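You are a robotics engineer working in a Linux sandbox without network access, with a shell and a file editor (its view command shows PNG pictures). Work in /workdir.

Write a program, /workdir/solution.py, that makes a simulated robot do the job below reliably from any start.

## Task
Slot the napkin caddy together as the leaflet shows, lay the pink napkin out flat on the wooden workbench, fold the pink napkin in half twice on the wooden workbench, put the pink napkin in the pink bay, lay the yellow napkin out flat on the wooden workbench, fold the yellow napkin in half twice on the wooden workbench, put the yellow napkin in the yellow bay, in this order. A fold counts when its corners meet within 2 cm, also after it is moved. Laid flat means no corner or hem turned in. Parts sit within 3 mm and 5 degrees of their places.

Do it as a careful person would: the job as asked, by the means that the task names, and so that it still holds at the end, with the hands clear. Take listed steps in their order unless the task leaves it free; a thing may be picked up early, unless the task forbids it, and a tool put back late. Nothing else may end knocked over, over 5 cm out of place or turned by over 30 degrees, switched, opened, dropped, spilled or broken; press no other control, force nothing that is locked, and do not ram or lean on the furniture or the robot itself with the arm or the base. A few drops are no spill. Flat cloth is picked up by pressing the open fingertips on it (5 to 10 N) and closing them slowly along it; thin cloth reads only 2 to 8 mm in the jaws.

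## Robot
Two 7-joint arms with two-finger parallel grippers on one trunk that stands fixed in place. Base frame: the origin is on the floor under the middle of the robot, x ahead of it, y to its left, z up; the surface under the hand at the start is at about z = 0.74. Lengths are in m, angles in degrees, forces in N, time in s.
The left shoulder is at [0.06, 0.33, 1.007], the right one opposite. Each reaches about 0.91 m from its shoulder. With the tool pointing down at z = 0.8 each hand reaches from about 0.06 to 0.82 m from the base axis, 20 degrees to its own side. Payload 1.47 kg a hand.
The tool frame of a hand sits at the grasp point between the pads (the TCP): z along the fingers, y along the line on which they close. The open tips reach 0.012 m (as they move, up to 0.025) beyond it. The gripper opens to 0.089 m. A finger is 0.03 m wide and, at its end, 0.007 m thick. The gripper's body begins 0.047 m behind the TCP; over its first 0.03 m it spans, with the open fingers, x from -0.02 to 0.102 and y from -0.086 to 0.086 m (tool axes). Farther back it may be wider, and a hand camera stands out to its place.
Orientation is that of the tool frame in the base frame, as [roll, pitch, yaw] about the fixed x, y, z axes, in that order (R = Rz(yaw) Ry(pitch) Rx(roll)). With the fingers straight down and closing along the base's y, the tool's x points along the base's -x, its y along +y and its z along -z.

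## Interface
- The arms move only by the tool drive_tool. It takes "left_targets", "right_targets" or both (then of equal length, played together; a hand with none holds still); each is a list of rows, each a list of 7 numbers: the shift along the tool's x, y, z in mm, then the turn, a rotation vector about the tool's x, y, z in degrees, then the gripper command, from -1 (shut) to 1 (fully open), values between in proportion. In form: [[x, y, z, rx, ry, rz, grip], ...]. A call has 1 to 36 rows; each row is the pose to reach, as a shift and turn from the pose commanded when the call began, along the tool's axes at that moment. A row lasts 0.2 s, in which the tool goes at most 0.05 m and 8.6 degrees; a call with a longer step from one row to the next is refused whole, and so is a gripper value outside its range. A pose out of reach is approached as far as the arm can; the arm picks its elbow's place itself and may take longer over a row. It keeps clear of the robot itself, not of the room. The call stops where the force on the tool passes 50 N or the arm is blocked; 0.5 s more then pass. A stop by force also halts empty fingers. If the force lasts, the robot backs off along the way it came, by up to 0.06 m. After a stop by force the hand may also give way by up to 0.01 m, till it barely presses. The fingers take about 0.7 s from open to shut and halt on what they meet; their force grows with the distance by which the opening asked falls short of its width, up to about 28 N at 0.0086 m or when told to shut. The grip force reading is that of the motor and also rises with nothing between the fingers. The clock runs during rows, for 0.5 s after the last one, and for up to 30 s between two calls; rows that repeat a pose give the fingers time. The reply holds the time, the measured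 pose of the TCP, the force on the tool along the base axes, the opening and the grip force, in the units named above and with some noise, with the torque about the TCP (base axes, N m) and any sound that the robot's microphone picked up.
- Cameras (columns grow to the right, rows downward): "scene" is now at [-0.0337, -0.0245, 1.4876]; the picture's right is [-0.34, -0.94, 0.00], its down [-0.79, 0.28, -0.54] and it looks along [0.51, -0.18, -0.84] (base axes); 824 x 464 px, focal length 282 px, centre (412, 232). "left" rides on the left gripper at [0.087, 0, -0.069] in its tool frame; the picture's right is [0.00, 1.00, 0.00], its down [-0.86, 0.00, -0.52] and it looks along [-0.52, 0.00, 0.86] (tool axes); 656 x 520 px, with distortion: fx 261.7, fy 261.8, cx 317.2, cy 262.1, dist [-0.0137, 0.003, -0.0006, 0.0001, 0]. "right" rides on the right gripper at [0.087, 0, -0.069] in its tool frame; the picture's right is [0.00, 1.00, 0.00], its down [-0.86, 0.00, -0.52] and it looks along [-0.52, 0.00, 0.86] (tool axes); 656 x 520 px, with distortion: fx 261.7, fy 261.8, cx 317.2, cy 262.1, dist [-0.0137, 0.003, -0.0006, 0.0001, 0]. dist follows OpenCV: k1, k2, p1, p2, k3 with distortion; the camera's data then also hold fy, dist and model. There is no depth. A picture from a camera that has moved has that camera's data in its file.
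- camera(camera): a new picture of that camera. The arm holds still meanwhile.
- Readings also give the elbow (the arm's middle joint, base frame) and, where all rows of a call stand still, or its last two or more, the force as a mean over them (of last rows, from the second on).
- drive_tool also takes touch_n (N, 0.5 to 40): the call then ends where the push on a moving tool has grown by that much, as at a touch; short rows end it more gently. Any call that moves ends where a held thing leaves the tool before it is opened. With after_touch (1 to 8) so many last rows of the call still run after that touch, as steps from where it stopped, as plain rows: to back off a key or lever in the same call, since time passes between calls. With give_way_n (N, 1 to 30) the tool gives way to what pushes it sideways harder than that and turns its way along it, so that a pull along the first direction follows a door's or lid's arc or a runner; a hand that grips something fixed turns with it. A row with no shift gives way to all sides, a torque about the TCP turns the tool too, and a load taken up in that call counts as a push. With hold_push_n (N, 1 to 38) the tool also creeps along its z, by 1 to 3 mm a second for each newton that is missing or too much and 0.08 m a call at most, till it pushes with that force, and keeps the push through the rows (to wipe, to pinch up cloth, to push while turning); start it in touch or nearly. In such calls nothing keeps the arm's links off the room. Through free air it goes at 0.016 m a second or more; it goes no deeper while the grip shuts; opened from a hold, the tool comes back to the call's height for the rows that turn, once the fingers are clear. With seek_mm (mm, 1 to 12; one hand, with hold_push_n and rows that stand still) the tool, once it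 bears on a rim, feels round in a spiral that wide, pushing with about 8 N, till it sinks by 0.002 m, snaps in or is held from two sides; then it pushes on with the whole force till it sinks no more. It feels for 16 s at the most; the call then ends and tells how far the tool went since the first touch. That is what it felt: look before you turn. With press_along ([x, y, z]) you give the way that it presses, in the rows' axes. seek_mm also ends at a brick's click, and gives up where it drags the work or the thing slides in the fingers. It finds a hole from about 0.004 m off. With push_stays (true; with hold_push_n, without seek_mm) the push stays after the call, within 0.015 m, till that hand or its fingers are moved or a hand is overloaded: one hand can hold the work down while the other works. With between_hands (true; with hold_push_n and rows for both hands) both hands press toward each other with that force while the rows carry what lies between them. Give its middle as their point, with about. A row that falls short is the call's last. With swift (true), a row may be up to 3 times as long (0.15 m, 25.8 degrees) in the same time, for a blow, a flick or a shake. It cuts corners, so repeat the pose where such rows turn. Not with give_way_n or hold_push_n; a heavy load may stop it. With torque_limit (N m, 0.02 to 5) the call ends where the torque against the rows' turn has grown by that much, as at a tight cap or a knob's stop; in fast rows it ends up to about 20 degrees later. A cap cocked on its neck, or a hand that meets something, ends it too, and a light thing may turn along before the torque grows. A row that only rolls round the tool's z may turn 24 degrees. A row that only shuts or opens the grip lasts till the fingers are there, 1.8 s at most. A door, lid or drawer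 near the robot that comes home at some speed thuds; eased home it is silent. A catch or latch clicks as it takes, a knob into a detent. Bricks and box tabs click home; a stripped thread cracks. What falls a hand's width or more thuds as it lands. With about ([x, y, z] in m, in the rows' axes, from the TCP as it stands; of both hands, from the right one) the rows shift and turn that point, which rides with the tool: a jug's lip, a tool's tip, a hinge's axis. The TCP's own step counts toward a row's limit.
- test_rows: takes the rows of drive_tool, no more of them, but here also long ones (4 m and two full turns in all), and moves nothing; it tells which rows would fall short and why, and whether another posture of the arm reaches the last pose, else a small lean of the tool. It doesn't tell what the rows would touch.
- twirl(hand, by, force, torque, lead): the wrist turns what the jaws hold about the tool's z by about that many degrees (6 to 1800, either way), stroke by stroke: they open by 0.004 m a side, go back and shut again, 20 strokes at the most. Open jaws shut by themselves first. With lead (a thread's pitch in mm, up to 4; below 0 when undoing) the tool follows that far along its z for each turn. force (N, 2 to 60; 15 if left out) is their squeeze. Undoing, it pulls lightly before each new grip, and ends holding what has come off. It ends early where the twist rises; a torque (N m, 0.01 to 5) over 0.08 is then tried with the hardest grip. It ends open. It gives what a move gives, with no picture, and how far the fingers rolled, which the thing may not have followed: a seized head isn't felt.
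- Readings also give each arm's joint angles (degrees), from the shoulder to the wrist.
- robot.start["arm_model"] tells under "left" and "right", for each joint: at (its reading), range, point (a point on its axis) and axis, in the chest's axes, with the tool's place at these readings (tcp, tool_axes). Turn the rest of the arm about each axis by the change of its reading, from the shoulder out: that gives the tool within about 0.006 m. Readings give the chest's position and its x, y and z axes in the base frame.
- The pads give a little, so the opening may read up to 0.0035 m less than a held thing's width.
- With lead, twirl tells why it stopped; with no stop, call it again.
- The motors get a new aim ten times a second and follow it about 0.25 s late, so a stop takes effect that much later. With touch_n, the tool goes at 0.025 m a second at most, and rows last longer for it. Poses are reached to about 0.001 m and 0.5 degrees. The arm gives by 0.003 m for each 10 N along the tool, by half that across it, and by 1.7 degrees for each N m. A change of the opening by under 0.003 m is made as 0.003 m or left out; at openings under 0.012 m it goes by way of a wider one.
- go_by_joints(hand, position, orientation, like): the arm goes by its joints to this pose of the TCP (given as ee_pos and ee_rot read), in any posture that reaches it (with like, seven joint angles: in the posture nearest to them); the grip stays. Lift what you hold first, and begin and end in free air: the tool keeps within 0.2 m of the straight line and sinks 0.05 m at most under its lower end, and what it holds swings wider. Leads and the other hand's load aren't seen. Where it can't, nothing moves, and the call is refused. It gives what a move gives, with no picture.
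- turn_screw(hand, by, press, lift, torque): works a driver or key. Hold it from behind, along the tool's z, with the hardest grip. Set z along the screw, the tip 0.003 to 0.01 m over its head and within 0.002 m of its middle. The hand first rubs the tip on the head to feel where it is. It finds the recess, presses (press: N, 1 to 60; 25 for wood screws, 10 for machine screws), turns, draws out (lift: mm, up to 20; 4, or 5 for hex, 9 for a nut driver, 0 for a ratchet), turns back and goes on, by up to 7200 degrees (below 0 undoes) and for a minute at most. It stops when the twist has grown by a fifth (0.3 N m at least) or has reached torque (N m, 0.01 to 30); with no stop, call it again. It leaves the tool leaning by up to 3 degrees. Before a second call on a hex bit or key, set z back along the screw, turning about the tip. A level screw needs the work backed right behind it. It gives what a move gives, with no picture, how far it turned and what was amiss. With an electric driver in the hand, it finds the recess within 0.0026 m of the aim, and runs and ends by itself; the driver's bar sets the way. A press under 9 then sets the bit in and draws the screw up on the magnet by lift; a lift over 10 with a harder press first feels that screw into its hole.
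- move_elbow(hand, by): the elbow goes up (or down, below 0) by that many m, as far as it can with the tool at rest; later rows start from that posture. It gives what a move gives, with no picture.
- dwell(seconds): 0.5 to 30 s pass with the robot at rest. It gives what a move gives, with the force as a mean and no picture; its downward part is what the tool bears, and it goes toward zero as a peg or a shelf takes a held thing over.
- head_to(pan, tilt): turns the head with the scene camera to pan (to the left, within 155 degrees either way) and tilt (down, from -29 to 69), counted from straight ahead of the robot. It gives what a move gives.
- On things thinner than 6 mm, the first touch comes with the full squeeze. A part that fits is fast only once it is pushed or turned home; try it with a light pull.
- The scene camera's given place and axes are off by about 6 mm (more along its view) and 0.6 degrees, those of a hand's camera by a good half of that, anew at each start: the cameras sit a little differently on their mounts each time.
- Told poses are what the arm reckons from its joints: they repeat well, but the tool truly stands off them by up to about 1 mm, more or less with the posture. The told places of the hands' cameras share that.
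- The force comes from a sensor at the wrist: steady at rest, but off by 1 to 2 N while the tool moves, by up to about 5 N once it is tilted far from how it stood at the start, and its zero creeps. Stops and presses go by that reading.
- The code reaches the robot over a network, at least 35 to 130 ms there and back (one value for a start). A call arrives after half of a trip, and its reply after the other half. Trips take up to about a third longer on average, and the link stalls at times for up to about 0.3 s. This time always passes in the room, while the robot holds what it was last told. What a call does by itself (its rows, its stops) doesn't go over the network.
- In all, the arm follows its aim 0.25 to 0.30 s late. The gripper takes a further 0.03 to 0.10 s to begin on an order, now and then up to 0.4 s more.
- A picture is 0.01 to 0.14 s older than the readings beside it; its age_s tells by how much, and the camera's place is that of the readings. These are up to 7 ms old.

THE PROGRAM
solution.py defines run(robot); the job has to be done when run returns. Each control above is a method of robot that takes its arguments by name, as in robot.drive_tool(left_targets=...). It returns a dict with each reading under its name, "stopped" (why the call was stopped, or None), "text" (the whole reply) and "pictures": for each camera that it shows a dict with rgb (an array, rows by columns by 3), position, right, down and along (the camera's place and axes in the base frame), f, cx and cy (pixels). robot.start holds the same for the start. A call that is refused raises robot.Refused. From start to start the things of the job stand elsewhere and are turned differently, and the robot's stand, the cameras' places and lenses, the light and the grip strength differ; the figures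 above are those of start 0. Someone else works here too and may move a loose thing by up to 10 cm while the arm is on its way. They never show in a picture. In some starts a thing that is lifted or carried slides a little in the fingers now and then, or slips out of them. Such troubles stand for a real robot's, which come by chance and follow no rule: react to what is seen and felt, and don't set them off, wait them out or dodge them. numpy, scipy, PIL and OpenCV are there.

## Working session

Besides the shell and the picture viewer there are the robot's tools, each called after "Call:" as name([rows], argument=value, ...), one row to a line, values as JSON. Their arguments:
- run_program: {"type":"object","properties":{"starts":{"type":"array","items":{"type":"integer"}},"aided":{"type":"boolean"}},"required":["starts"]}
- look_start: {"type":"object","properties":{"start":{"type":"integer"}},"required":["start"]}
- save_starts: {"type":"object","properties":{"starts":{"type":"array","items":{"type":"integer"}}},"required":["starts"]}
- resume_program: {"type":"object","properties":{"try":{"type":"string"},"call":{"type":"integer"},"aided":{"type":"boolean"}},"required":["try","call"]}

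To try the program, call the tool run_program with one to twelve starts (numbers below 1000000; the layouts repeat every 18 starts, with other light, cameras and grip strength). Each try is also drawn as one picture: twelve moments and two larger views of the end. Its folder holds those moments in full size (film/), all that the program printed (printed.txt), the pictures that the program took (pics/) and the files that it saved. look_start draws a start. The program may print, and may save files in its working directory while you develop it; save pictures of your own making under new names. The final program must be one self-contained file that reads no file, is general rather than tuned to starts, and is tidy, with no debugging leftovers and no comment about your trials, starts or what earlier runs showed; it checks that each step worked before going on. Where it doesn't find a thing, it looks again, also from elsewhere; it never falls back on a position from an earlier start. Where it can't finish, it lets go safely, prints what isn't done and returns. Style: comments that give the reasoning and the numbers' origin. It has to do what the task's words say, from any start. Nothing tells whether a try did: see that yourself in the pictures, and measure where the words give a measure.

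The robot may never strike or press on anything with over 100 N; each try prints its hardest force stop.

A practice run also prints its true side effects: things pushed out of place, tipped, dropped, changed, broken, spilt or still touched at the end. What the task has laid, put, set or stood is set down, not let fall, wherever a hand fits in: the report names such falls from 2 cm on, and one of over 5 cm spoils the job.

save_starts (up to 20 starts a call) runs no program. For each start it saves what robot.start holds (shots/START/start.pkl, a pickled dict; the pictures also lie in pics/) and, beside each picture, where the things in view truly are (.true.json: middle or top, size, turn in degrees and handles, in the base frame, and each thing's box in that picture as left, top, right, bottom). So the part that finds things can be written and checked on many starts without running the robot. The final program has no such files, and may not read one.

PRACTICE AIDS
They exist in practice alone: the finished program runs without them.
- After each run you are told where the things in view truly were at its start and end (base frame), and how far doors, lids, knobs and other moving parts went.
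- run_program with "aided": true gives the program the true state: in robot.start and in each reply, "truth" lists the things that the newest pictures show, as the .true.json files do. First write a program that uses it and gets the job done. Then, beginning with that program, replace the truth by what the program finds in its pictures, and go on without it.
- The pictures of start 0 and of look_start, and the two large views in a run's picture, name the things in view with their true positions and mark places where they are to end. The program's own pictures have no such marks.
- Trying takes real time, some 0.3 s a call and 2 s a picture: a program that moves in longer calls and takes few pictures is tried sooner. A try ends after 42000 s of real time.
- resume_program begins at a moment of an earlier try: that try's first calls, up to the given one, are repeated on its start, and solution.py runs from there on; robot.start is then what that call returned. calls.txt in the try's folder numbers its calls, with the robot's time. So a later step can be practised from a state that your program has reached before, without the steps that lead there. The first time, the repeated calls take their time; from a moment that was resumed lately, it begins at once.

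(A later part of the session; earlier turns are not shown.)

Call:
run_program(starts=[54,55,56,59,62,65,66,68], aided=true)

```text
start 54: the program ran to its end; ended at 281 s after 157 calls; force stops 0; side effects: none; picture: runs/017_start54/film.png
truly, at the start (base frame, m): caddy side middle [0.473, -0.596, 0.762], turned -88.0 degrees; caddy side middle [0.471, -0.546, 0.762], turned 92.0 degrees; caddy end board middle [0.615, -0.133, 0.776], turned -97.0 degrees; caddy end board middle [0.674, -0.14, 0.776], turned -97.0 degrees; caddy divider middle [0.734, -0.148, 0.796], turned -97.0 degrees; pink napkin middle [0.435, 0.223, 0.755], its own corners [[0.406, 0.239, 0.749], [0.371, 0.152, 0.75], [0.509, 0.192, 0.741], [0.485, 0.332, 0.719]], 32% lying open; wooden workbench top [0.648, -0.46, 0.74], turned -90.0 degrees; pink bay top [0.389, -0.39, 0.748], turned -90.0 degrees; yellow napkin middle [0.672, 0.172, 0.76], its own corners [[0.677, 0.279, 0.743], [0.652, 0.215, 0.741], [0.625, 0.058, 0.741], [0.714, 0.198, 0.767]], 20% lying open; yellow bay top [0.556, -0.39, 0.748], turned -90.0 degrees; napkin caddy middle [0.473, -0.39, 0.756], turned -90.0 degrees; narrow tray middle [0.472, -0.571, 0.747], turned -88.0 degrees; board tray middle [0.674, -0.14, 0.751], turned -97.0 degrees
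truly, at the end (base frame, m): caddy side middle [0.473, -0.596, 0.762], turned -88.0 degrees; caddy side middle [0.471, -0.546, 0.762], turned 92.0 degrees; caddy end board middle [0.615, -0.133, 0.776], turned -97.0 degrees; caddy end board middle [0.674, -0.14, 0.776], turned -97.0 degrees; caddy divider middle [0.734, -0.148, 0.796], turned -97.0 degrees; pink napkin middle [0.314, -0.08, 0.746], its own corners [[0.22, -0.038, 0.719], [0.269, -0.157, 0.742], [0.28, -0.158, 0.754], [0.288, -0.156, 0.751]], 31% lying open; wooden workbench top [0.648, -0.46, 0.74], turned -90.0 degrees; pink bay top [0.389, -0.39, 0.748], turned -90.0 degrees; yellow napkin middle [0.672, 0.172, 0.76], its own corners [[0.677, 0.279, 0.743], [0.652, 0.215, 0.741], [0.625, 0.058, 0.741], [0.714, 0.198, 0.767]], 20% lying open; yellow bay top [0.556, -0.39, 0.748], turned -90.0 degrees; narrow tray middle [0.472, -0.571, 0.747], turned -88.0 degrees; napkin caddy middle [0.473, -0.39, 0.756], turned -90.0 degrees

start 55: the program ran to its end; ended at 270 s after 167 calls; force stops 0; side effects: none; picture: runs/017_start55/film.png
truly, at the start (base frame, m): caddy side middle [0.487, -0.492, 0.762], turned -94.0 degrees; caddy side middle [0.49, -0.442, 0.762], turned 86.0 degrees; caddy end board middle [0.581, -0.057, 0.776], turned -91.0 degrees; caddy end board middle [0.641, -0.058, 0.776], turned -91.0 degrees; caddy divider middle [0.701, -0.06, 0.796], turned -91.0 degrees; pink napkin middle [0.404, 0.218, 0.755], its own corners [[0.386, 0.216, 0.741], [0.377, 0.146, 0.746], [0.484, 0.205, 0.741], [0.42, 0.342, 0.741]], 36% lying open; wooden workbench top [0.648, -0.36, 0.74], turned -90.0 degrees; pink bay top [0.389, -0.29, 0.748], turned -90.0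 degrees; yellow napkin middle [0.616, 0.237, 0.751], its own corners [[0.705, 0.324, 0.758], [0.649, 0.292, 0.741], [0.525, 0.172, 0.741], [0.525, 0.289, 0.741]], 35% lying open; yellow bay top [0.556, -0.29, 0.748], turned -90.0 degrees; napkin caddy middle [0.473, -0.29, 0.756], turned -90.0 degrees; board tray middle [0.641, -0.058, 0.751], turned -91.0 degrees; narrow tray middle [0.488, -0.467, 0.747], turned -94.0 degrees
truly, at the end (base frame, m): caddy side middle [0.487, -0.492, 0.762], turned -94.0 degrees; caddy side middle [0.49, -0.442, 0.762], turned 86.0 degrees; caddy end board middle [0.581, -0.057, 0.776], turned -91.0 degrees; caddy end board middle [0.641, -0.058, 0.776], turned -91.0 degrees; caddy divider middle [0.701, -0.06, 0.796], turned -91.0 degrees; pink napkin middle [0.317, -0.008, 0.746], its own corners [[0.253, -0.065, 0.77], [0.276, -0.058, 0.769], [0.262, -0.065, 0.745], [0.277, -0.064, 0.755]], 26% lying open; wooden workbench top [0.648, -0.36, 0.74], turned -90.0 degrees; pink bay top [0.389, -0.29, 0.748], turned -90.0 degrees; yellow napkin middle [0.641, 0.249, 0.753], its own corners [[0.706, 0.322, 0.758], [0.65, 0.292, 0.741], [0.63, 0.258, 0.772], [0.633, 0.311, 0.751]], 20% lying open; yellow bay top [0.556, -0.29, 0.748], turned -90.0 degrees; narrow tray middle [0.488, -0.467, 0.747], turned -94.0 degrees; napkin caddy middle [0.473, -0.29, 0.756], turned -90.0 degrees

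start 56: the program ran to its end; ended at 329 s after 168 calls; force stops 0; side effects: none; picture: runs/017_start56/film.png
truly, at the start (base frame, m): caddy side middle [0.497, -0.35, 0.762], turned -92.0 degrees; caddy side middle [0.498, -0.3, 0.762], turned 88.0 degrees; caddy end board middle [0.596, 0.091, 0.776], turned -96.0 degrees; caddy end board middle [0.655, 0.085, 0.776], turned -96.0 degrees; caddy divider middle [0.715, 0.079, 0.796], turned -96.0 degrees; pink napkin middle [0.417, 0.412, 0.76], its own corners [[0.404, 0.396, 0.748], [0.34, 0.343, 0.742], [0.463, 0.373, 0.741], [0.469, 0.506, 0.741]], 25% lying open; wooden workbench top [0.648, -0.21, 0.74], turned -90.0 degrees; pink bay top [0.39, -0.14, 0.748], turned -90.0 degrees; yellow napkin middle [0.631, 0.355, 0.757], its own corners [[0.664, 0.46, 0.754], [0.644, 0.395, 0.741], [0.56, 0.294, 0.741], [0.672, 0.395, 0.759]], 21% lying open; yellow bay top [0.557, -0.14, 0.748], turned -90.0 degrees; napkin caddy middle [0.473, -0.14, 0.756], turned -90.0 degrees; narrow tray middle [0.498, -0.325, 0.747], turned -92.0 degrees; board tray middle [0.655, 0.085, 0.751], turned -96.0 degrees
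truly, at the end (base frame, m): caddy side middle [0.497, -0.35, 0.762], turned -92.0 degrees; caddy side middle [0.498, -0.3, 0.762], turned 88.0 degrees; caddy end board middle [0.596, 0.091, 0.776], turned -96.0 degrees; caddy end board middle [0.655, 0.085, 0.776], turned -96.0 degrees; caddy divider middle [0.715, 0.079, 0.796], turned -96.0 degrees; pink napkin middle [0.396, 0.233, 0.741], its own corners [[0.502, 0.095, 0.754], [0.264, 0.121, 0.741], [0.282, 0.371, 0.741], [0.505, 0.333, 0.757]], 97% lying open; wooden workbench top [0.648, -0.21, 0.74], turned -90.0 degrees; pink bay top [0.39, -0.14, 0.748], turned -90.0 degrees; yellow napkin middle [0.631, 0.355, 0.757], its own corners [[0.664, 0.46, 0.754], [0.644, 0.395, 0.741], [0.56, 0.294, 0.741], [0.672, 0.395, 0.759]], 21% lying open; yellow bay top [0.557, -0.14, 0.748], turned -90.0 degrees; board tray middle [0.655, 0.085, 0.751], turned -96.0 degrees; napkin caddy middle [0.473, -0.14, 0.756], turned -90.0 degrees; leaflet middle [0.904, 0.094, 0.873], turned -89.0 degrees
FAILED the pink napkin could not be laid flat

start 59: the program ran to its end; ended at 251 s after 150 calls; force stops 0; side effects: none; picture: runs/017_start59/film.png
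truly, at the start (base frame, m): caddy side middle [0.486, -0.5, 0.762], turned -88.0 degrees; caddy side middle [0.485, -0.45, 0.762], turned 92.0 degrees; caddy end board middle [0.557, -0.025, 0.776], turned -93.0 degrees; caddy end board middle [0.617, -0.027, 0.776], turned -93.0 degrees; caddy divider middle [0.677, -0.03, 0.796], turned -93.0 degrees; pink napkin middle [0.395, 0.307, 0.758], its own corners [[0.366, 0.32, 0.741], [0.319, 0.258, 0.742], [0.416, 0.245, 0.741], [0.452, 0.415, 0.741]], 30% lying open; wooden workbench top [0.648, -0.36, 0.74], turned -90.0 degrees; pink bay top [0.389, -0.29, 0.748], turned -90.0 degrees; yellow napkin middle [0.672, 0.199, 0.758], its own corners [[0.726, 0.293, 0.757], [0.684, 0.239, 0.74], [0.576, 0.145, 0.741], [0.718, 0.195, 0.762]], 23% lying open; yellow bay top [0.556, -0.29, 0.748], turned -90.0 degrees; napkin caddy middle [0.473, -0.29, 0.756], turned -90.0 degrees; board tray middle [0.617, -0.027, 0.751], turned -93.0 degrees; narrow tray middle [0.486, -0.475, 0.747], turned -88.0 degrees
truly, at the end (base frame, m): caddy side middle [0.486, -0.5, 0.762], turned -88.0 degrees; caddy side middle [0.485, -0.45, 0.762], turned 92.0 degrees; caddy end board middle [0.557, -0.025, 0.776], turned -93.0 degrees; caddy end board middle [0.617, -0.027, 0.776], turned -93.0 degrees; caddy divider middle [0.677, -0.03, 0.796], turned -93.0 degrees; pink napkin middle [0.312, 0.159, 0.746], its own corners [[0.263, 0.074, 0.741], [0.318, 0.086, 0.75], [0.295, 0.089, 0.757], [0.245, 0.248, 0.755]], 32% lying open; wooden workbench top [0.648, -0.36, 0.74], turned -90.0 degrees; pink bay top [0.389, -0.29, 0.748], turned -90.0 degrees; yellow napkin middle [0.672, 0.199, 0.758], its own corners [[0.726, 0.293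, 0.757], [0.684, 0.239, 0.74], [0.576, 0.145, 0.741], [0.718, 0.195, 0.762]], 23% lying open; yellow bay top [0.556, -0.29, 0.748], turned -90.0 degrees; narrow tray middle [0.486, -0.475, 0.747], turned -88.0 degrees; napkin caddy middle [0.473, -0.29, 0.756], turned -90.0 degrees

start 62: the program ran to its end; ended at 72 s after 48 calls; force stops 0; side effects: none; picture: runs/017_start62/film.png
truly, at the start (base frame, m): caddy side middle [0.443, -0.466, 0.762], turned -78.0 degrees; caddy side middle [0.433, -0.417, 0.762], turned 102.0 degrees; caddy end board middle [0.518, 0.023, 0.776], turned -87.0 degrees; caddy end board middle [0.578, 0.026, 0.776], turned -87.0 degrees; caddy divider middle [0.638, 0.029, 0.796], turned -87.0 degrees; pink napkin middle [0.339, 0.346, 0.754], its own corners [[0.312, 0.355, 0.741], [0.309, 0.287, 0.741], [0.407, 0.301, 0.741], [0.34, 0.477, 0.731]], 35% lying open; wooden workbench top [0.598, -0.31, 0.74], turned -90.0 degrees; pink bay top [0.315, -0.21, 0.748], turned -95.0 degrees; yellow napkin middle [0.577, 0.254, 0.753], its own corners [[0.659, 0.335, 0.749], [0.598, 0.313, 0.741], [0.474, 0.14, 0.742], [0.606, 0.238, 0.751]], 26% lying open; yellow bay top [0.481, -0.224, 0.748], turned -95.0 degrees; napkin caddy middle [0.398, -0.217, 0.756], turned -95.0 degrees; board tray middle [0.578, 0.026, 0.751], turned -87.0 degrees
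truly, at the end (base frame, m): caddy side middle [0.443, -0.466, 0.762], turned -78.0 degrees; caddy side middle [0.433, -0.417, 0.762], turned 102.0 degrees; caddy end board middle [0.518, 0.023, 0.776], turned -87.0 degrees; caddy end board middle [0.578, 0.026, 0.776], turned -87.0 degrees; caddy divider middle [0.638, 0.029, 0.796], turned -87.0 degrees; pink napkin middle [0.339, 0.346, 0.754], its own corners [[0.312, 0.355, 0.741], [0.309, 0.287, 0.741], [0.407, 0.301, 0.741], [0.34, 0.477, 0.731]], 35% lying open; wooden workbench top [0.598, -0.31, 0.74], turned -90.0 degrees; pink bay top [0.315, -0.21, 0.748], turned -95.0 degrees; yellow napkin middle [0.577, 0.254, 0.753], its own corners [[0.659, 0.335, 0.749], [0.598, 0.313, 0.741], [0.474, 0.14, 0.742], [0.606, 0.238, 0.751]], 26% lying open; yellow bay top [0.481, -0.224, 0.748], turned -95.0 degrees; narrow tray middle [0.438, -0.442, 0.747], turned -78.0 degrees; napkin caddy middle [0.398, -0.217, 0.756], turned -95.0 degrees
FAILED there is no room on the bench to spread the pink napkin

start 65: the program ran to its end; ended at 299 s after 177 calls; force stops 0; side effects: none; picture: runs/017_start65/film.png
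truly, at the start (base frame, m): caddy side middle [0.468, -0.49, 0.762], turned -90.0 degrees; caddy side middle [0.468, -0.44, 0.762], turned 90.0 degrees; caddy end board middle [0.571, -0.029, 0.776], turned -89.0 degrees; caddy end board middle [0.631, -0.028, 0.776], turned -89.0 degrees; caddy divider middle [0.691, -0.028, 0.796], turned -89.0 degrees; pink napkin middle [0.283, 0.268, 0.763], its own corners [[0.307, 0.266, 0.751], [0.271, 0.194, 0.745], [0.341, 0.222, 0.741], [0.336, 0.329, 0.741]], 21% lying open; wooden workbench top [0.598, -0.36, 0.74], turned -90.0 degrees; pink bay top [0.482, -0.282, 0.748], turned 93.0 degrees; yellow napkin middle [0.485, 0.229, 0.752], its own corners [[0.556, 0.327, 0.752], [0.521, 0.268, 0.741], [0.389, 0.121, 0.741], [0.485, 0.282, 0.756]], 30% lying open; yellow bay top [0.316, -0.29, 0.748], turned 93.0 degrees; napkin caddy middle [0.399, -0.286, 0.756], turned 93.0 degrees; narrow tray middle [0.468, -0.465, 0.747], turned -90.0 degrees; board tray middle [0.631, -0.028, 0.751], turned -89.0 degrees; leaflet middle [0.875, -0.117, 0.873], turned -90.0 degrees
truly, at the end (base frame, m): caddy side middle [0.468, -0.49, 0.762], turned -90.0 degrees; caddy side middle [0.468, -0.44, 0.762], turned 90.0 degrees; caddy end board middle [0.571, -0.029, 0.776], turned -89.0 degrees; caddy end board middle [0.631, -0.028, 0.776], turned -89.0 degrees; caddy divider middle [0.691, -0.028, 0.796], turned -89.0 degrees; pink napkin middle [0.333, 0.047, 0.742], its own corners [[0.458, 0.167, 0.752], [0.215, 0.173, 0.741], [0.205, -0.076, 0.741], [0.389, -0.003, 0.746]], 92% lying open; wooden workbench top [0.598, -0.36, 0.74], turned -90.0 degrees; pink bay top [0.482, -0.282, 0.748], turned 93.0 degrees; yellow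 napkin middle [0.539, 0.229, 0.752], its own corners [[0.522, 0.336, 0.756], [0.523, 0.27, 0.741], [0.528, 0.177, 0.742], [0.51, 0.242, 0.778]], 26% lying open; yellow bay top [0.316, -0.29, 0.748], turned 93.0 degrees; board tray middle [0.631, -0.028, 0.751], turned -89.0 degrees; napkin caddy middle [0.399, -0.286, 0.756], turned 93.0 degrees; leaflet middle [0.875, -0.117, 0.873], turned -90.0 degrees
FAILED the pink napkin could not be laid flat

start 66: the program ran to its end; ended at 307 s after 168 calls; force stops 0; side effects: none; picture: runs/017_start66/film.png
truly, at the start (base frame, m): caddy side middle [0.412, -0.651, 0.762], turned -91.0 degrees; caddy side middle [0.414, -0.601, 0.762], turned 89.0 degrees; caddy end board middle [0.543, -0.17, 0.776], turned -90.0 degrees; caddy end board middle [0.603, -0.17, 0.776], turned -90.0 degrees; caddy divider middle [0.663, -0.17, 0.796], turned -90.0 degrees; pink napkin middle [0.377, 0.083, 0.758], its own corners [[0.348, 0.072, 0.741], [0.3, 0.033, 0.742], [0.385, 0.015, 0.741], [0.453, 0.19, 0.742]], 31% lying open; wooden workbench top [0.598, -0.51, 0.74], turned -90.0 degrees; pink bay top [0.366, -0.399, 0.748], turned -102.0 degrees; yellow napkin middle [0.571, 0.121, 0.756], its own corners [[0.608, 0.228, 0.753], [0.58, 0.17, 0.741], [0.482, 0.016, 0.741], [0.56, 0.151, 0.777]], 22% lying open; yellow bay top [0.53, -0.433, 0.748], turned -102.0 degrees; napkin caddy middle [0.448, -0.416, 0.756], turned -102.0 degrees; board tray middle [0.603, -0.17, 0.751], turned -90.0 degrees; narrow tray middle [0.413, -0.626, 0.747], turned -91.0 degrees; leaflet middle [0.813, -0.243, 0.873], turned -89.0 degrees
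truly, at the end (base frame, m): caddy side middle [0.412, -0.651, 0.762], turned -91.0 degrees; caddy side middle [0.414, -0.601, 0.762], turned 89.0 degrees; caddy end board middle [0.543, -0.17, 0.776], turned -90.0 degrees; caddy end board middle [0.603, -0.17, 0.776], turned -90.0 degrees; pink napkin middle [0.285, -0.071, 0.746], its own corners [[0.215, -0.133, 0.741], [0.302, -0.2, 0.741], [0.416, -0.112, 0.741], [0.266, 0.074, 0.751]], 61% lying open; wooden workbench top [0.598, -0.51, 0.74], turned -90.0 degrees; pink bay top [0.366, -0.399, 0.748], turned -102.0 degrees; yellow napkin middle [0.572, 0.119, 0.755], its own corners [[0.607, 0.228, 0.754], [0.58, 0.17, 0.741], [0.493, 0.005, 0.741], [0.559, 0.147, 0.773]], 23% lying open; yellow bay top [0.53, -0.433, 0.748], turned -102.0 degrees; board tray middle [0.603, -0.17, 0.751], turned -90.0 degrees; napkin caddy middle [0.448, -0.416, 0.756], turned -102.0 degrees; leaflet middle [0.813, -0.243, 0.873], turned -89.0 degrees
FAILED the pink napkin could not be laid flat

start 68: the program ran to its end; ended at 238 s after 134 calls; force stops 0; side effects: none; picture: runs/017_start68/film.png
truly, at the start (base frame, m): caddy side middle [0.517, -0.445, 0.762], turned -89.0 degrees; caddy side middle [0.517, -0.395, 0.762], turned 91.0 degrees; caddy end board middle [0.648, 0.022, 0.776], turned -103.0 degrees; caddy end board middle [0.706, 0.008, 0.776], turned -103.0 degrees; caddy divider middle [0.765, -0.005, 0.796], turned -103.0 degrees; pink napkin middle [0.451, 0.324, 0.758], its own corners [[0.44, 0.317, 0.744], [0.382, 0.256, 0.751], [0.488, 0.257, 0.741], [0.531, 0.432, 0.741]], 36% lying open; wooden workbench top [0.698, -0.31, 0.74], turned -90.0 degrees;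 pink bay top [0.439, -0.24, 0.748], turned -90.0 degrees; yellow napkin middle [0.725, 0.288, 0.755], its own corners [[0.774, 0.382, 0.755], [0.74, 0.326, 0.741], [0.639, 0.191, 0.741], [0.768, 0.342, 0.785]], 25% lying open; yellow bay top [0.606, -0.24, 0.748], turned -90.0 degrees; napkin caddy middle [0.523, -0.24, 0.756], turned -90.0 degrees; narrow tray middle [0.517, -0.42, 0.747], turned -89.0 degrees; board tray middle [0.706, 0.008, 0.751], turned -103.0 degrees
truly, at the end (base frame, m): caddy side middle [0.517, -0.445, 0.762], turned -89.0 degrees; caddy side middle [0.517, -0.395, 0.762], turned 91.0 degrees; caddy end board middle [0.648, 0.022, 0.776], turned -103.0 degrees; caddy end board middle [0.706, 0.008, 0.776], turned -103.0 degrees; caddy divider middle [0.765, -0.005, 0.796], turned -103.0 degrees; pink napkin middle [0.37, 0.045, 0.746], its own corners [[0.327, -0.007, 0.77], [0.33, -0.016, 0.745], [0.312, -0.016, 0.743], [0.327, 0.012, 0.775]], 25% lying open; wooden workbench top [0.698, -0.31, 0.74], turned -90.0 degrees; pink bay top [0.439, -0.24, 0.748], turned -90.0 degrees; yellow napkin middle [0.725, 0.288, 0.755], its own corners [[0.774, 0.382, 0.755], [0.74, 0.326, 0.741], [0.639, 0.191, 0.741], [0.768, 0.342, 0.785]], 25% lying open; yellow bay top [0.606, -0.24, 0.748], turned -90.0 degrees; narrow tray middle [0.517, -0.42, 0.747], turned -89.0 degrees
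```

```bash
cd /workdir; ls; ls dev; wc -l dev/*.py
```

```text
dev
pics
runs
shots
solution.py
start0
all0.png
all1.png
base0.py
build.sh
dbg.py
evalc.py
exp1.py
exp2.py
exp3.py
exp4.py
exp5.py
exp6.py
exp7.py
exp8.py
lib.py
m1.py
m2.py
m3.py
m4.py
mont.py
p1_core.py
p2_camera.py
p3_hands.py
p4_shapes.py
p5_assembly.py
p6_outline.py
p7_cloth.py
sheet.py
t1.py
t2.py
t3.py
t4.py
t5.py
tools.py
v.png
v2.png
xlib.py
    75 dev/base0.py
    44 dev/dbg.py
    24 dev/evalc.py
    86 dev/exp1.py
    26 dev/exp2.py
    33 dev/exp3.py
     5 dev/exp4.py
    22 dev/exp5.py
    24 dev/exp6.py
    17 dev/exp7.py
     9 dev/exp8.py
     3 dev/lib.py
    26 dev/m1.py
    12 dev/m2.py
    26 dev/m3.py
    13 dev/m4.py
    16 dev/mont.py
   172 dev/p1_core.py
   128 dev/p2_camera.py
    84 dev/p3_hands.py
   170 dev/p4_shapes.py
   345 dev/p5_assembly.py
   117 dev/p6_outline.py
   286 dev/p7_cloth.py
    22 dev/sheet.py
    20 dev/t1.py
    30 dev/t2.py
    10 dev/t3.py
    16 dev/t4.py
    18 dev/t5.py
    17 dev/tools.py
     8 dev/xlib.py
  1904 total
```

```bash
cd /workdir; cat dev/p7_cloth.py
```

```text
CLOTH_Z = BENCH + 0.002
PRESSED_Z = BENCH + TIP_REACH + 0.001      # the TCP while the fingertips stand on the cloth
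PINCH_GAP = 0.03
PINCH_DEPTH = PINCH_GAP - 0.002            # of cloth that ends up between the pads
PAR = {}


def off_caddy(worker):
    def allowed(places):
        local = np.abs((places - worker.caddy.xy) @ worker.caddy.axes[:2, :2])
        return (local[..., 0] > 0.19) | (local[..., 1] > 0.1)
    return allowed


def napkin_places(worker, colour):
    """Where a napkin may be: where it was left, else as the head sees it, else as the hands see it from high up."""
    if colour in worker.last_seen:
        yield worker.last_seen[colour]
    worker.park(*HANDS)
    views = itertools.chain([worker.view("scene")], (worker.look(h, xy, 0.5, wound(h, xy, 180)) for h, xy in NAPKIN_LOOKOUTS))
    for view in views:
        outline = napkin_outline(view, colour, BENCH_MIDDLE, BENCH_HALF + [0.05, 0.1], CLOTH_Z, off_caddy(worker), 0.003)
        if outline is not None:
            yield outline.middle


NAPKIN_LOOKOUTS = [("left", (0.4, 0.25)), ("left", (0.65, 0.25)), ("right", (0.45, -0.25))]


def see_napkin(worker, colour, height=0.4):
    for xy in napkin_places(worker, colour):
        for extra in (0, 0.04, 0.1):
            hand = "left" if xy[1] > -0.25 else "right"
            view = worker.look(hand, xy, height + extra, wound(hand, xy, 180))
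            outline = napkin_outline(view, colour, xy, 0.3, CLOTH_Z, off_caddy(worker))
            if outline is None:
                break
            xy = worker.last_seen[colour] = outline.middle
            if outline.whole:
                state(colour, 'seen area %.3f' % (outline.area / NAPKIN ** 2))
                return outline
    raise Failed("the " + colour + " napkin was not found")


class Space:
    """A stretch of bare bench along its near edge: the edge's x, the x at which it ends, the y of its middle."""

    def __init__(self, edge, end, y):
        self.edge, self.end, self.y = edge, end, y
        self.depth = end - edge
        self.far_hem = min(edge + NAPKIN + 0.015, end - 0.018)
        self.middle = np.array([self.far_hem - NAPKIN / 2, y])


def find_space(worker, top, colours):
    """The deepest stretch in which only napkins of these colours lie, and that both hands can work on."""
    masks = colour_masks(top.rgb, top.wood)
    free = np.any([masks[c] & off_caddy(worker)(top.grid) for c in colours] + [masks["wood"]], 0) & top.seen
    free = ndimage.binary_closing(free, iterations=3)
    xs, ys = top.grid[:, 0, 0], top.grid[0, :, 1]
    options = []
    for y in ys[::5]:
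        runs, count = ndimage.label(free[:, np.abs(ys - y) < NAPKIN / 2 + 0.02].mean(1) > 0.97)
        if count == 0:
            continue
        run = xs[runs == np.bincount(runs)[1:].argmax() + 1]
        space = Space(run[0], run[-1] - 0.012, y)       # a tray's wooden rim passes for bench
        poses = [(h, pose((x, y + side * 0.11), z, side * 270, 0, 0, 0)) for h, side in zip(HANDS, (1, -1))
                 for x, z in ((space.edge - 0.03, 0.93), (space.edge + 0.03, PRESSED_Z), (space.far_hem, PRESSED_Z))]
        if all(reachable(h, q) and clear_of_caddy(worker, q) for h, q in poses):
            options.append((min(space.depth, 0.285) - 0.02 * abs(y - worker.caddy.xy[1] - 0.36), len(options), space))
    return max(options)[2] if options else None


def clear_of_caddy(worker, q):
    """The gripper's body reaches 0.102 to the camera's side; low down it must stay off the caddy."""
    body = q[:2] + box(-0.04, 0, 0.075, 0.06) @ turn_z(q[3])[:2, :2].T
    return q[2] > 0.87 or off_caddy(worker)(body).all()


def make_space(worker, colour):
    """Finds room to spread a napkin; the other one is laid farther back if it is in the way."""
    second = "yellow" if colour == "pink" else "pink"
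    for attempt in range(4):
        xy = np.array([0.4, worker.caddy.xy[1] + 0.36])
        top = TopView(worker.look("left", xy, 0.5, 180), xy, np.array([0.3, 0.4]), BENCH, 0.002)
        space, best = find_space(worker, top, [colour]), find_space(worker, top, [colour, second])
        log('SPACE', space and vars(space), best and vars(best))
        if best is None or best.depth < NAPKIN:
            break
        if space is not None and (space.depth > min(best.depth, 0.285) - 0.004 or attempt == 3 and space.depth > NAPKIN):
            return space
        outline = see_napkin(worker, second)
        place, normal = outline.hem(outline.points[:, 0].argmin())
        yaw = wound("left", place, heading(normal) + 90, 180)
        if pinch(worker, {"left": (place, normal, yaw)}):
            back = np.array([best.edge + 0.4, place[1] + 0.03])
            worker.go("left", pose((place + back) / 2, 0.86), pose(back, 0.81), step=0.03)
        let_go(worker, ["left"])
    raise Failed("there is no room on the bench to spread the " + colour + " napkin")


def pinch(worker, spots, gap=PINCH_GAP, layers=1):
    """Each hand takes a loop of cloth at its {hand: (place on the edge, outward normal, yaw)}. The outer
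    finger starts beside the cloth and sweeps in while the inner one stays, so that nothing is dragged."""
    worker.park(*(h for h in HANDS if h not in spots))
    order = sorted(spots, key=lambda h: h in worker.parked)
    starts = {h: pose(spots[h][0] - (gap / 2 - 0.002) * spots[h][1], 0.80, spots[h][2], 0, 0, gap) for h in order}
    worker.travel(starts)
    worker.move({h: [pose(z=PRESSED_Z + 0.002 * layers)] for h in spots}, step=0.02)
    gaps = [gap, gap, *np.linspace(gap, 0.013, 3)[1:], 0, 0]
    worker.move({h: [pose(starts[h][:2] - (gap - g) / 2 * spots[h][1], gap=g) for g in gaps] for h in spots}, hold_push_n=6)
    log('PINCH', [worker.opening(h) for h in spots])
    return all(worker.opening(h) > 0.0015 for h in spots)


def let_go(worker, hands):
    worker.still({h: [0.05] for h in hands})
    worker.move({h: [pose(z=max(worker.aim[h][2], 0.88))] for h in hands})


def lay_by_corner(worker, outline, space, chance):
    """Hangs the napkin by its likeliest corner, so that it falls open, and draws it out along the bench."""
    options = []
    for corner in outline.corners():
        for hand, way in itertools.product(HANDS, (1, -1)):
            yaw = wound(hand, corner["tip"], heading(corner["out"]) + 90, 180)
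            q = pose(corner["tip"], PRESSED_Z, yaw, 0, 0, 0)
            turn = wrap(90 * way - heading(corner["out"]))
            end = pose(space.middle + [0.01, way * 0.13], 0.785, yaw + turn, 0, 0, 0)
            begin = pose(end[:2] - [0, way * 0.4], 1.12, yaw + turn, 0, 0, 0)
            if all(reachable(hand, p) and clear_of_caddy(worker, p) for p in (q, begin, end)) and corner["tip"][0] > space.edge + 0.01:
                score = corner_score(corner) + 4 * np.linalg.norm(corner["tip"] - outline.middle) - abs(turn) / 500
                options.append((score + chance.normal(0, 0.1) + 0.1 * (hand == "left"), len(options), hand, corner, yaw, begin, end))
    if not options:
        raise Failed("no hand reaches the napkin")
    _, _, hand, corner, yaw, begin, end = max(options)
    log('ONE', hand, corner['tip'], corner['angle'], corner['skew'], yaw, end[3] - yaw)
    if pinch(worker, {hand: (corner["tip"], corner["out"], yaw)}, 0.036):
        def on_way(share, z):
            return pose(begin[:2] + share * (end[:2] - begin[:2]), z)
        worker.go(hand, pose(outline.middle, 0.97), pose(z=1.12), begin, step=0.045)
        worker.go(hand, on_way(0.3, 1.06), on_way(0.55, 0.96), on_way(0.8, 0.85), end, step=0.04)
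    let_go(worker, [hand])
    return space.middle


def corner_score(corner, leg=None):
    """1 for a right angle whose legs run as hems do, at 45 degrees to the dots; less for other bends."""
    sharp = np.clip((135 - corner["angle"]) / 35, 0, 1)
    hems = np.exp(-(np.array(corner["skew"]) / 16) ** 2)
    return sharp * (0.2 + 0.4 * (hems.mean() if leg is None else hems[leg]) + 0.4 * hems.prod() * (corner["angle"] > 65))


def spot_beside(outline, corner, way):
    """The first place along the edge from a corner where the inner finger would stand on the cloth."""
    for along in range(16, 70, 3):
        place, normal = outline.hem(corner["index"] + way * along, 11)
        finger = place - (PINCH_DEPTH + 0.003) * normal + np.linspace(-0.012, 0.012, 7)[:, None] * [-normal[1], normal[0]]
        if outline.top.sample(outline.mask, finger).mean() > 0.7:
            break
    return place, normal


def hands_apart(poses):
    """True if neither the grippers with their cameras nor a gripper and the other arm come too close."""
    share = np.linspace(0, 1, 12)[:, None]
    body = {h: q[:2] - 0.087 * share * direction(q[3]) for h, q in poses.items()}
    arm = {h: SHOULDER[h] + share * (q[:2] - SHOULDER[h]) for h, q in poses.items()}
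    return all(cKDTree(body[h]).query(body[other(h)])[0].min() > 0.1 and cKDTree(arm[h]).query(poses[other(h)][:2])[0] > 0.125
               for h in HANDS)


def abreast(middle, z, width, yaws, turn=0.0):
    """Both hands side by side, the left one on the left; turned as a pair by an angle."""
    return {h: pose(middle + side * width / 2 * direction(90 + turn), z, yaws[h] + turn, 0, 0, 0) for h, side in zip(HANDS, (1, -1))}


def pair_plans(worker, space, ends):
    """The ways in which the hands can take two places and bring them abreast, each with a cost."""
    for (left, right), flips in itertools.product((ends, ends[::-1]), itertools.product((90, -90), repeat=2)):
        turn, width = wrap(heading(left[0] - right[0]) - 90), np.linalg.norm(left[0] - right[0])
        spots = {h: (*end, wound(h, end[0], heading(end[1]) + flip)) for h, end, flip in zip(HANDS, (left, right), flips)}
        yaws = {h: spots[h][2] - turn - wrap(spots[h][2] - turn - 90, 180) for h in HANDS}
        stages = [{h: pose(spots[h][0], PRESSED_Z, spots[h][2], 0, 0, 0) for h in HANDS},
                  abreast(np.array([space.edge - 0.03, space.y]), 0.93, width, yaws),
                  abreast(np.array([space.far_hem, space.y]), 0.785, width, yaws)]
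        if abs(turn) < 125 and all(hands_apart(s) and all(reachable(h, s[h]) and clear_of_caddy(worker, s[h]) for h in HANDS) for s in stages):
            inward = (wrap(yaws["left"]) > 0) + (wrap(yaws["right"]) < 0)
            yield abs(turn) / 400 + 0.1 * inward, spots, yaws, turn


def best_pair(worker, outline, space, chance):
    """Two bends of the outline that are most like the ends of one hem, and how to take them."""
    options = []
    for a, b in itertools.permutations(outline.corners(), 2):
        length = np.linalg.norm(a["tip"] - b["tip"])
        way_round = 0.001 * ((b["index"] - a["index"]) % len(outline.points))
        ends = spot_beside(outline, a, 1), spot_beside(outline, b, -1)
        if not 0.15 < length < 0.32 or way_round > 1.3 * length or min(end[0][0] for end in ends) < space.edge + 0.004:
            continue
        score = corner_score(a, 1) + corner_score(b, 0) + 0.6 * np.exp(-((length - 0.245) / 0.02) ** 2) - (way_round / length - 1)
        for cost, *plan in pair_plans(worker, space, ends):
            options.append((score - cost + chance.normal(0, 0.05), len(options), score, plan))
    return max(options)[2:] if options else (0, None)


def lay_by_pair(worker, outline, space, spots, yaws, turn):
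    """Hangs the napkin between both hands in front of the bench and draws it in over the edge, which
    sweeps the lower hem out. Lowered onto the bench instead, that hem would roll under."""
    log('TWO', spots, yaws, turn, 'FLIP' if direction(heading(spots['left'][1]) - turn)[0] < 0 else 'STRAIGHT')
    if pinch(worker, spots):
        places = [worker.aim[h][:2] for h in HANDS]
        middle, width = (places[0] + places[1]) / 2, np.linalg.norm(places[0] - places[1]) - 0.004
        over = np.array([space.edge + 0.1, space.y])
        steps = int(abs(turn) / 15) + 1
        path = [abreast((middle + outline.middle) / 2, 0.88, width, yaws, turn), abreast(outline.middle, 1.05, width, yaws, turn)]
        path += [abreast(outline.middle + k / steps * (over - outline.middle), 1.05, width, yaws, turn * (1 - k / steps)) for k in range(1, steps + 1)]
        worker.move({h: [q[h] for q in path] for h in HANDS}, step=0.045)
        wide = abreast(over, 1.05, 0.34, yaws)
        worker.move({h: [wide[h]] for h in HANDS}, step=0.004, touch_n=2)
        width = worker.at("left")[1] - worker.at("right")[1] - 0.005
        log('WIDTH', width)
        path = [abreast(np.array([x, space.y]), z, width, yaws) for x, z in (
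            (space.edge - 0.03, 1.05), (space.edge - 0.03, 1.05), (space.edge - 0.03, 0.93), (space.edge + 0.03, 0.86),
            (space.edge + 0.12, 0.80), (space.far_hem - PINCH_DEPTH, PAR['rel']))]
        worker.move({h: [q[h] for q in path] for h in HANDS}, step=0.03)
        peek(worker, 'left')
    let_go(worker, HANDS)
    return space.middle


def flat_corners(outline):
    """The corners of a napkin that lies flat, or None."""
    corners, gaps = outline.rectangle()
    sides = np.linalg.norm(corners - np.roll(corners, 1, 0), axis=1)
    log('RECT', (sides * 1000).round(0), (gaps * 1000).round(0), round(outline.area / NAPKIN ** 2, 3))
    return corners if np.abs(sides - NAPKIN).max() < 0.008 and gaps.max() < 0.01 and outline.area > 0.96 * NAPKIN ** 2 else None


def lay_flat(worker, colour, space, chance):
    by_corner = False
    for _ in range(PAR['lays']):
        outline = see_napkin(worker, colour)
        corners = flat_corners(outline)
        if corners is not None:
            return corners
        score, plan = best_pair(worker, outline, space, chance)
        log('PAIR', score)
        by_corner = plan is None or score < (0.3 if by_corner else 2.0 if outline.area < 0.42 * NAPKIN ** 2 else 0.9)
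        worker.last_seen[colour] = lay_by_corner(worker, outline, space, chance) if by_corner else lay_by_pair(worker, outline, space, *plan)
    raise Failed("the " + colour + " napkin could not be laid flat")


def side_facing(corners, way):
    """Turns the list of corners so that the first two are the ends of the side that faces a way."""
    return np.roll(corners, -((corners + np.roll(corners, -1, 0)) @ way).argmax(), 0)


def fold_over(worker, spots, targets, layers):
    if pinch(worker, spots, layers=layers):
        arch = ((0.12, 0.45), (0.28, 0.85), (0.5, 1), (0.72, 0.85), (0.9, 0.5))
        starts = {h: worker.aim[h][:2] for h in spots}
        worker.move({h: [*(pose(starts[h] + t * (targets[h] - starts[h]), PRESSED_Z + PAR['arch'] * up) for t, up in arch),
                         pose(targets[h], PRESSED_Z + PAR['drop'])] for h in spots}, step=0.025)
        for h in spots:
            peek(worker, h)
    let_go(worker, list(spots))


def first_fold(worker, corners):
    far_right, far_left, near_left, near_right = side_facing(corners, [1, 0])
    along = unit(far_left - far_right)
    out = np.array([along[1], -along[0]])
    spots = {"left": (far_left - 0.016 * along, out, heading(along) + 180), "right": (far_right + 0.016 * along, out, heading(along) - 360)}
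    targets = {"left": near_left - 0.016 * along + PINCH_DEPTH * out, "right": near_right + 0.016 * along + PINCH_DEPTH * out}
    fold_over(worker, spots, targets, 1)


def second_fold(worker, corners):
    left_far, left_near, right_near, right_far = side_facing(corners, [0, 1])
    place, target = left_near + PAR['at'] * (left_far - left_near), right_near + PAR['at'] * (right_far - right_near)
    out = unit(place - target)
    fold_over(worker, {"left": (place, out, wound("left", place, heading(out) + 90, 180))}, {"left": target + PINCH_DEPTH * out}, 2)
```

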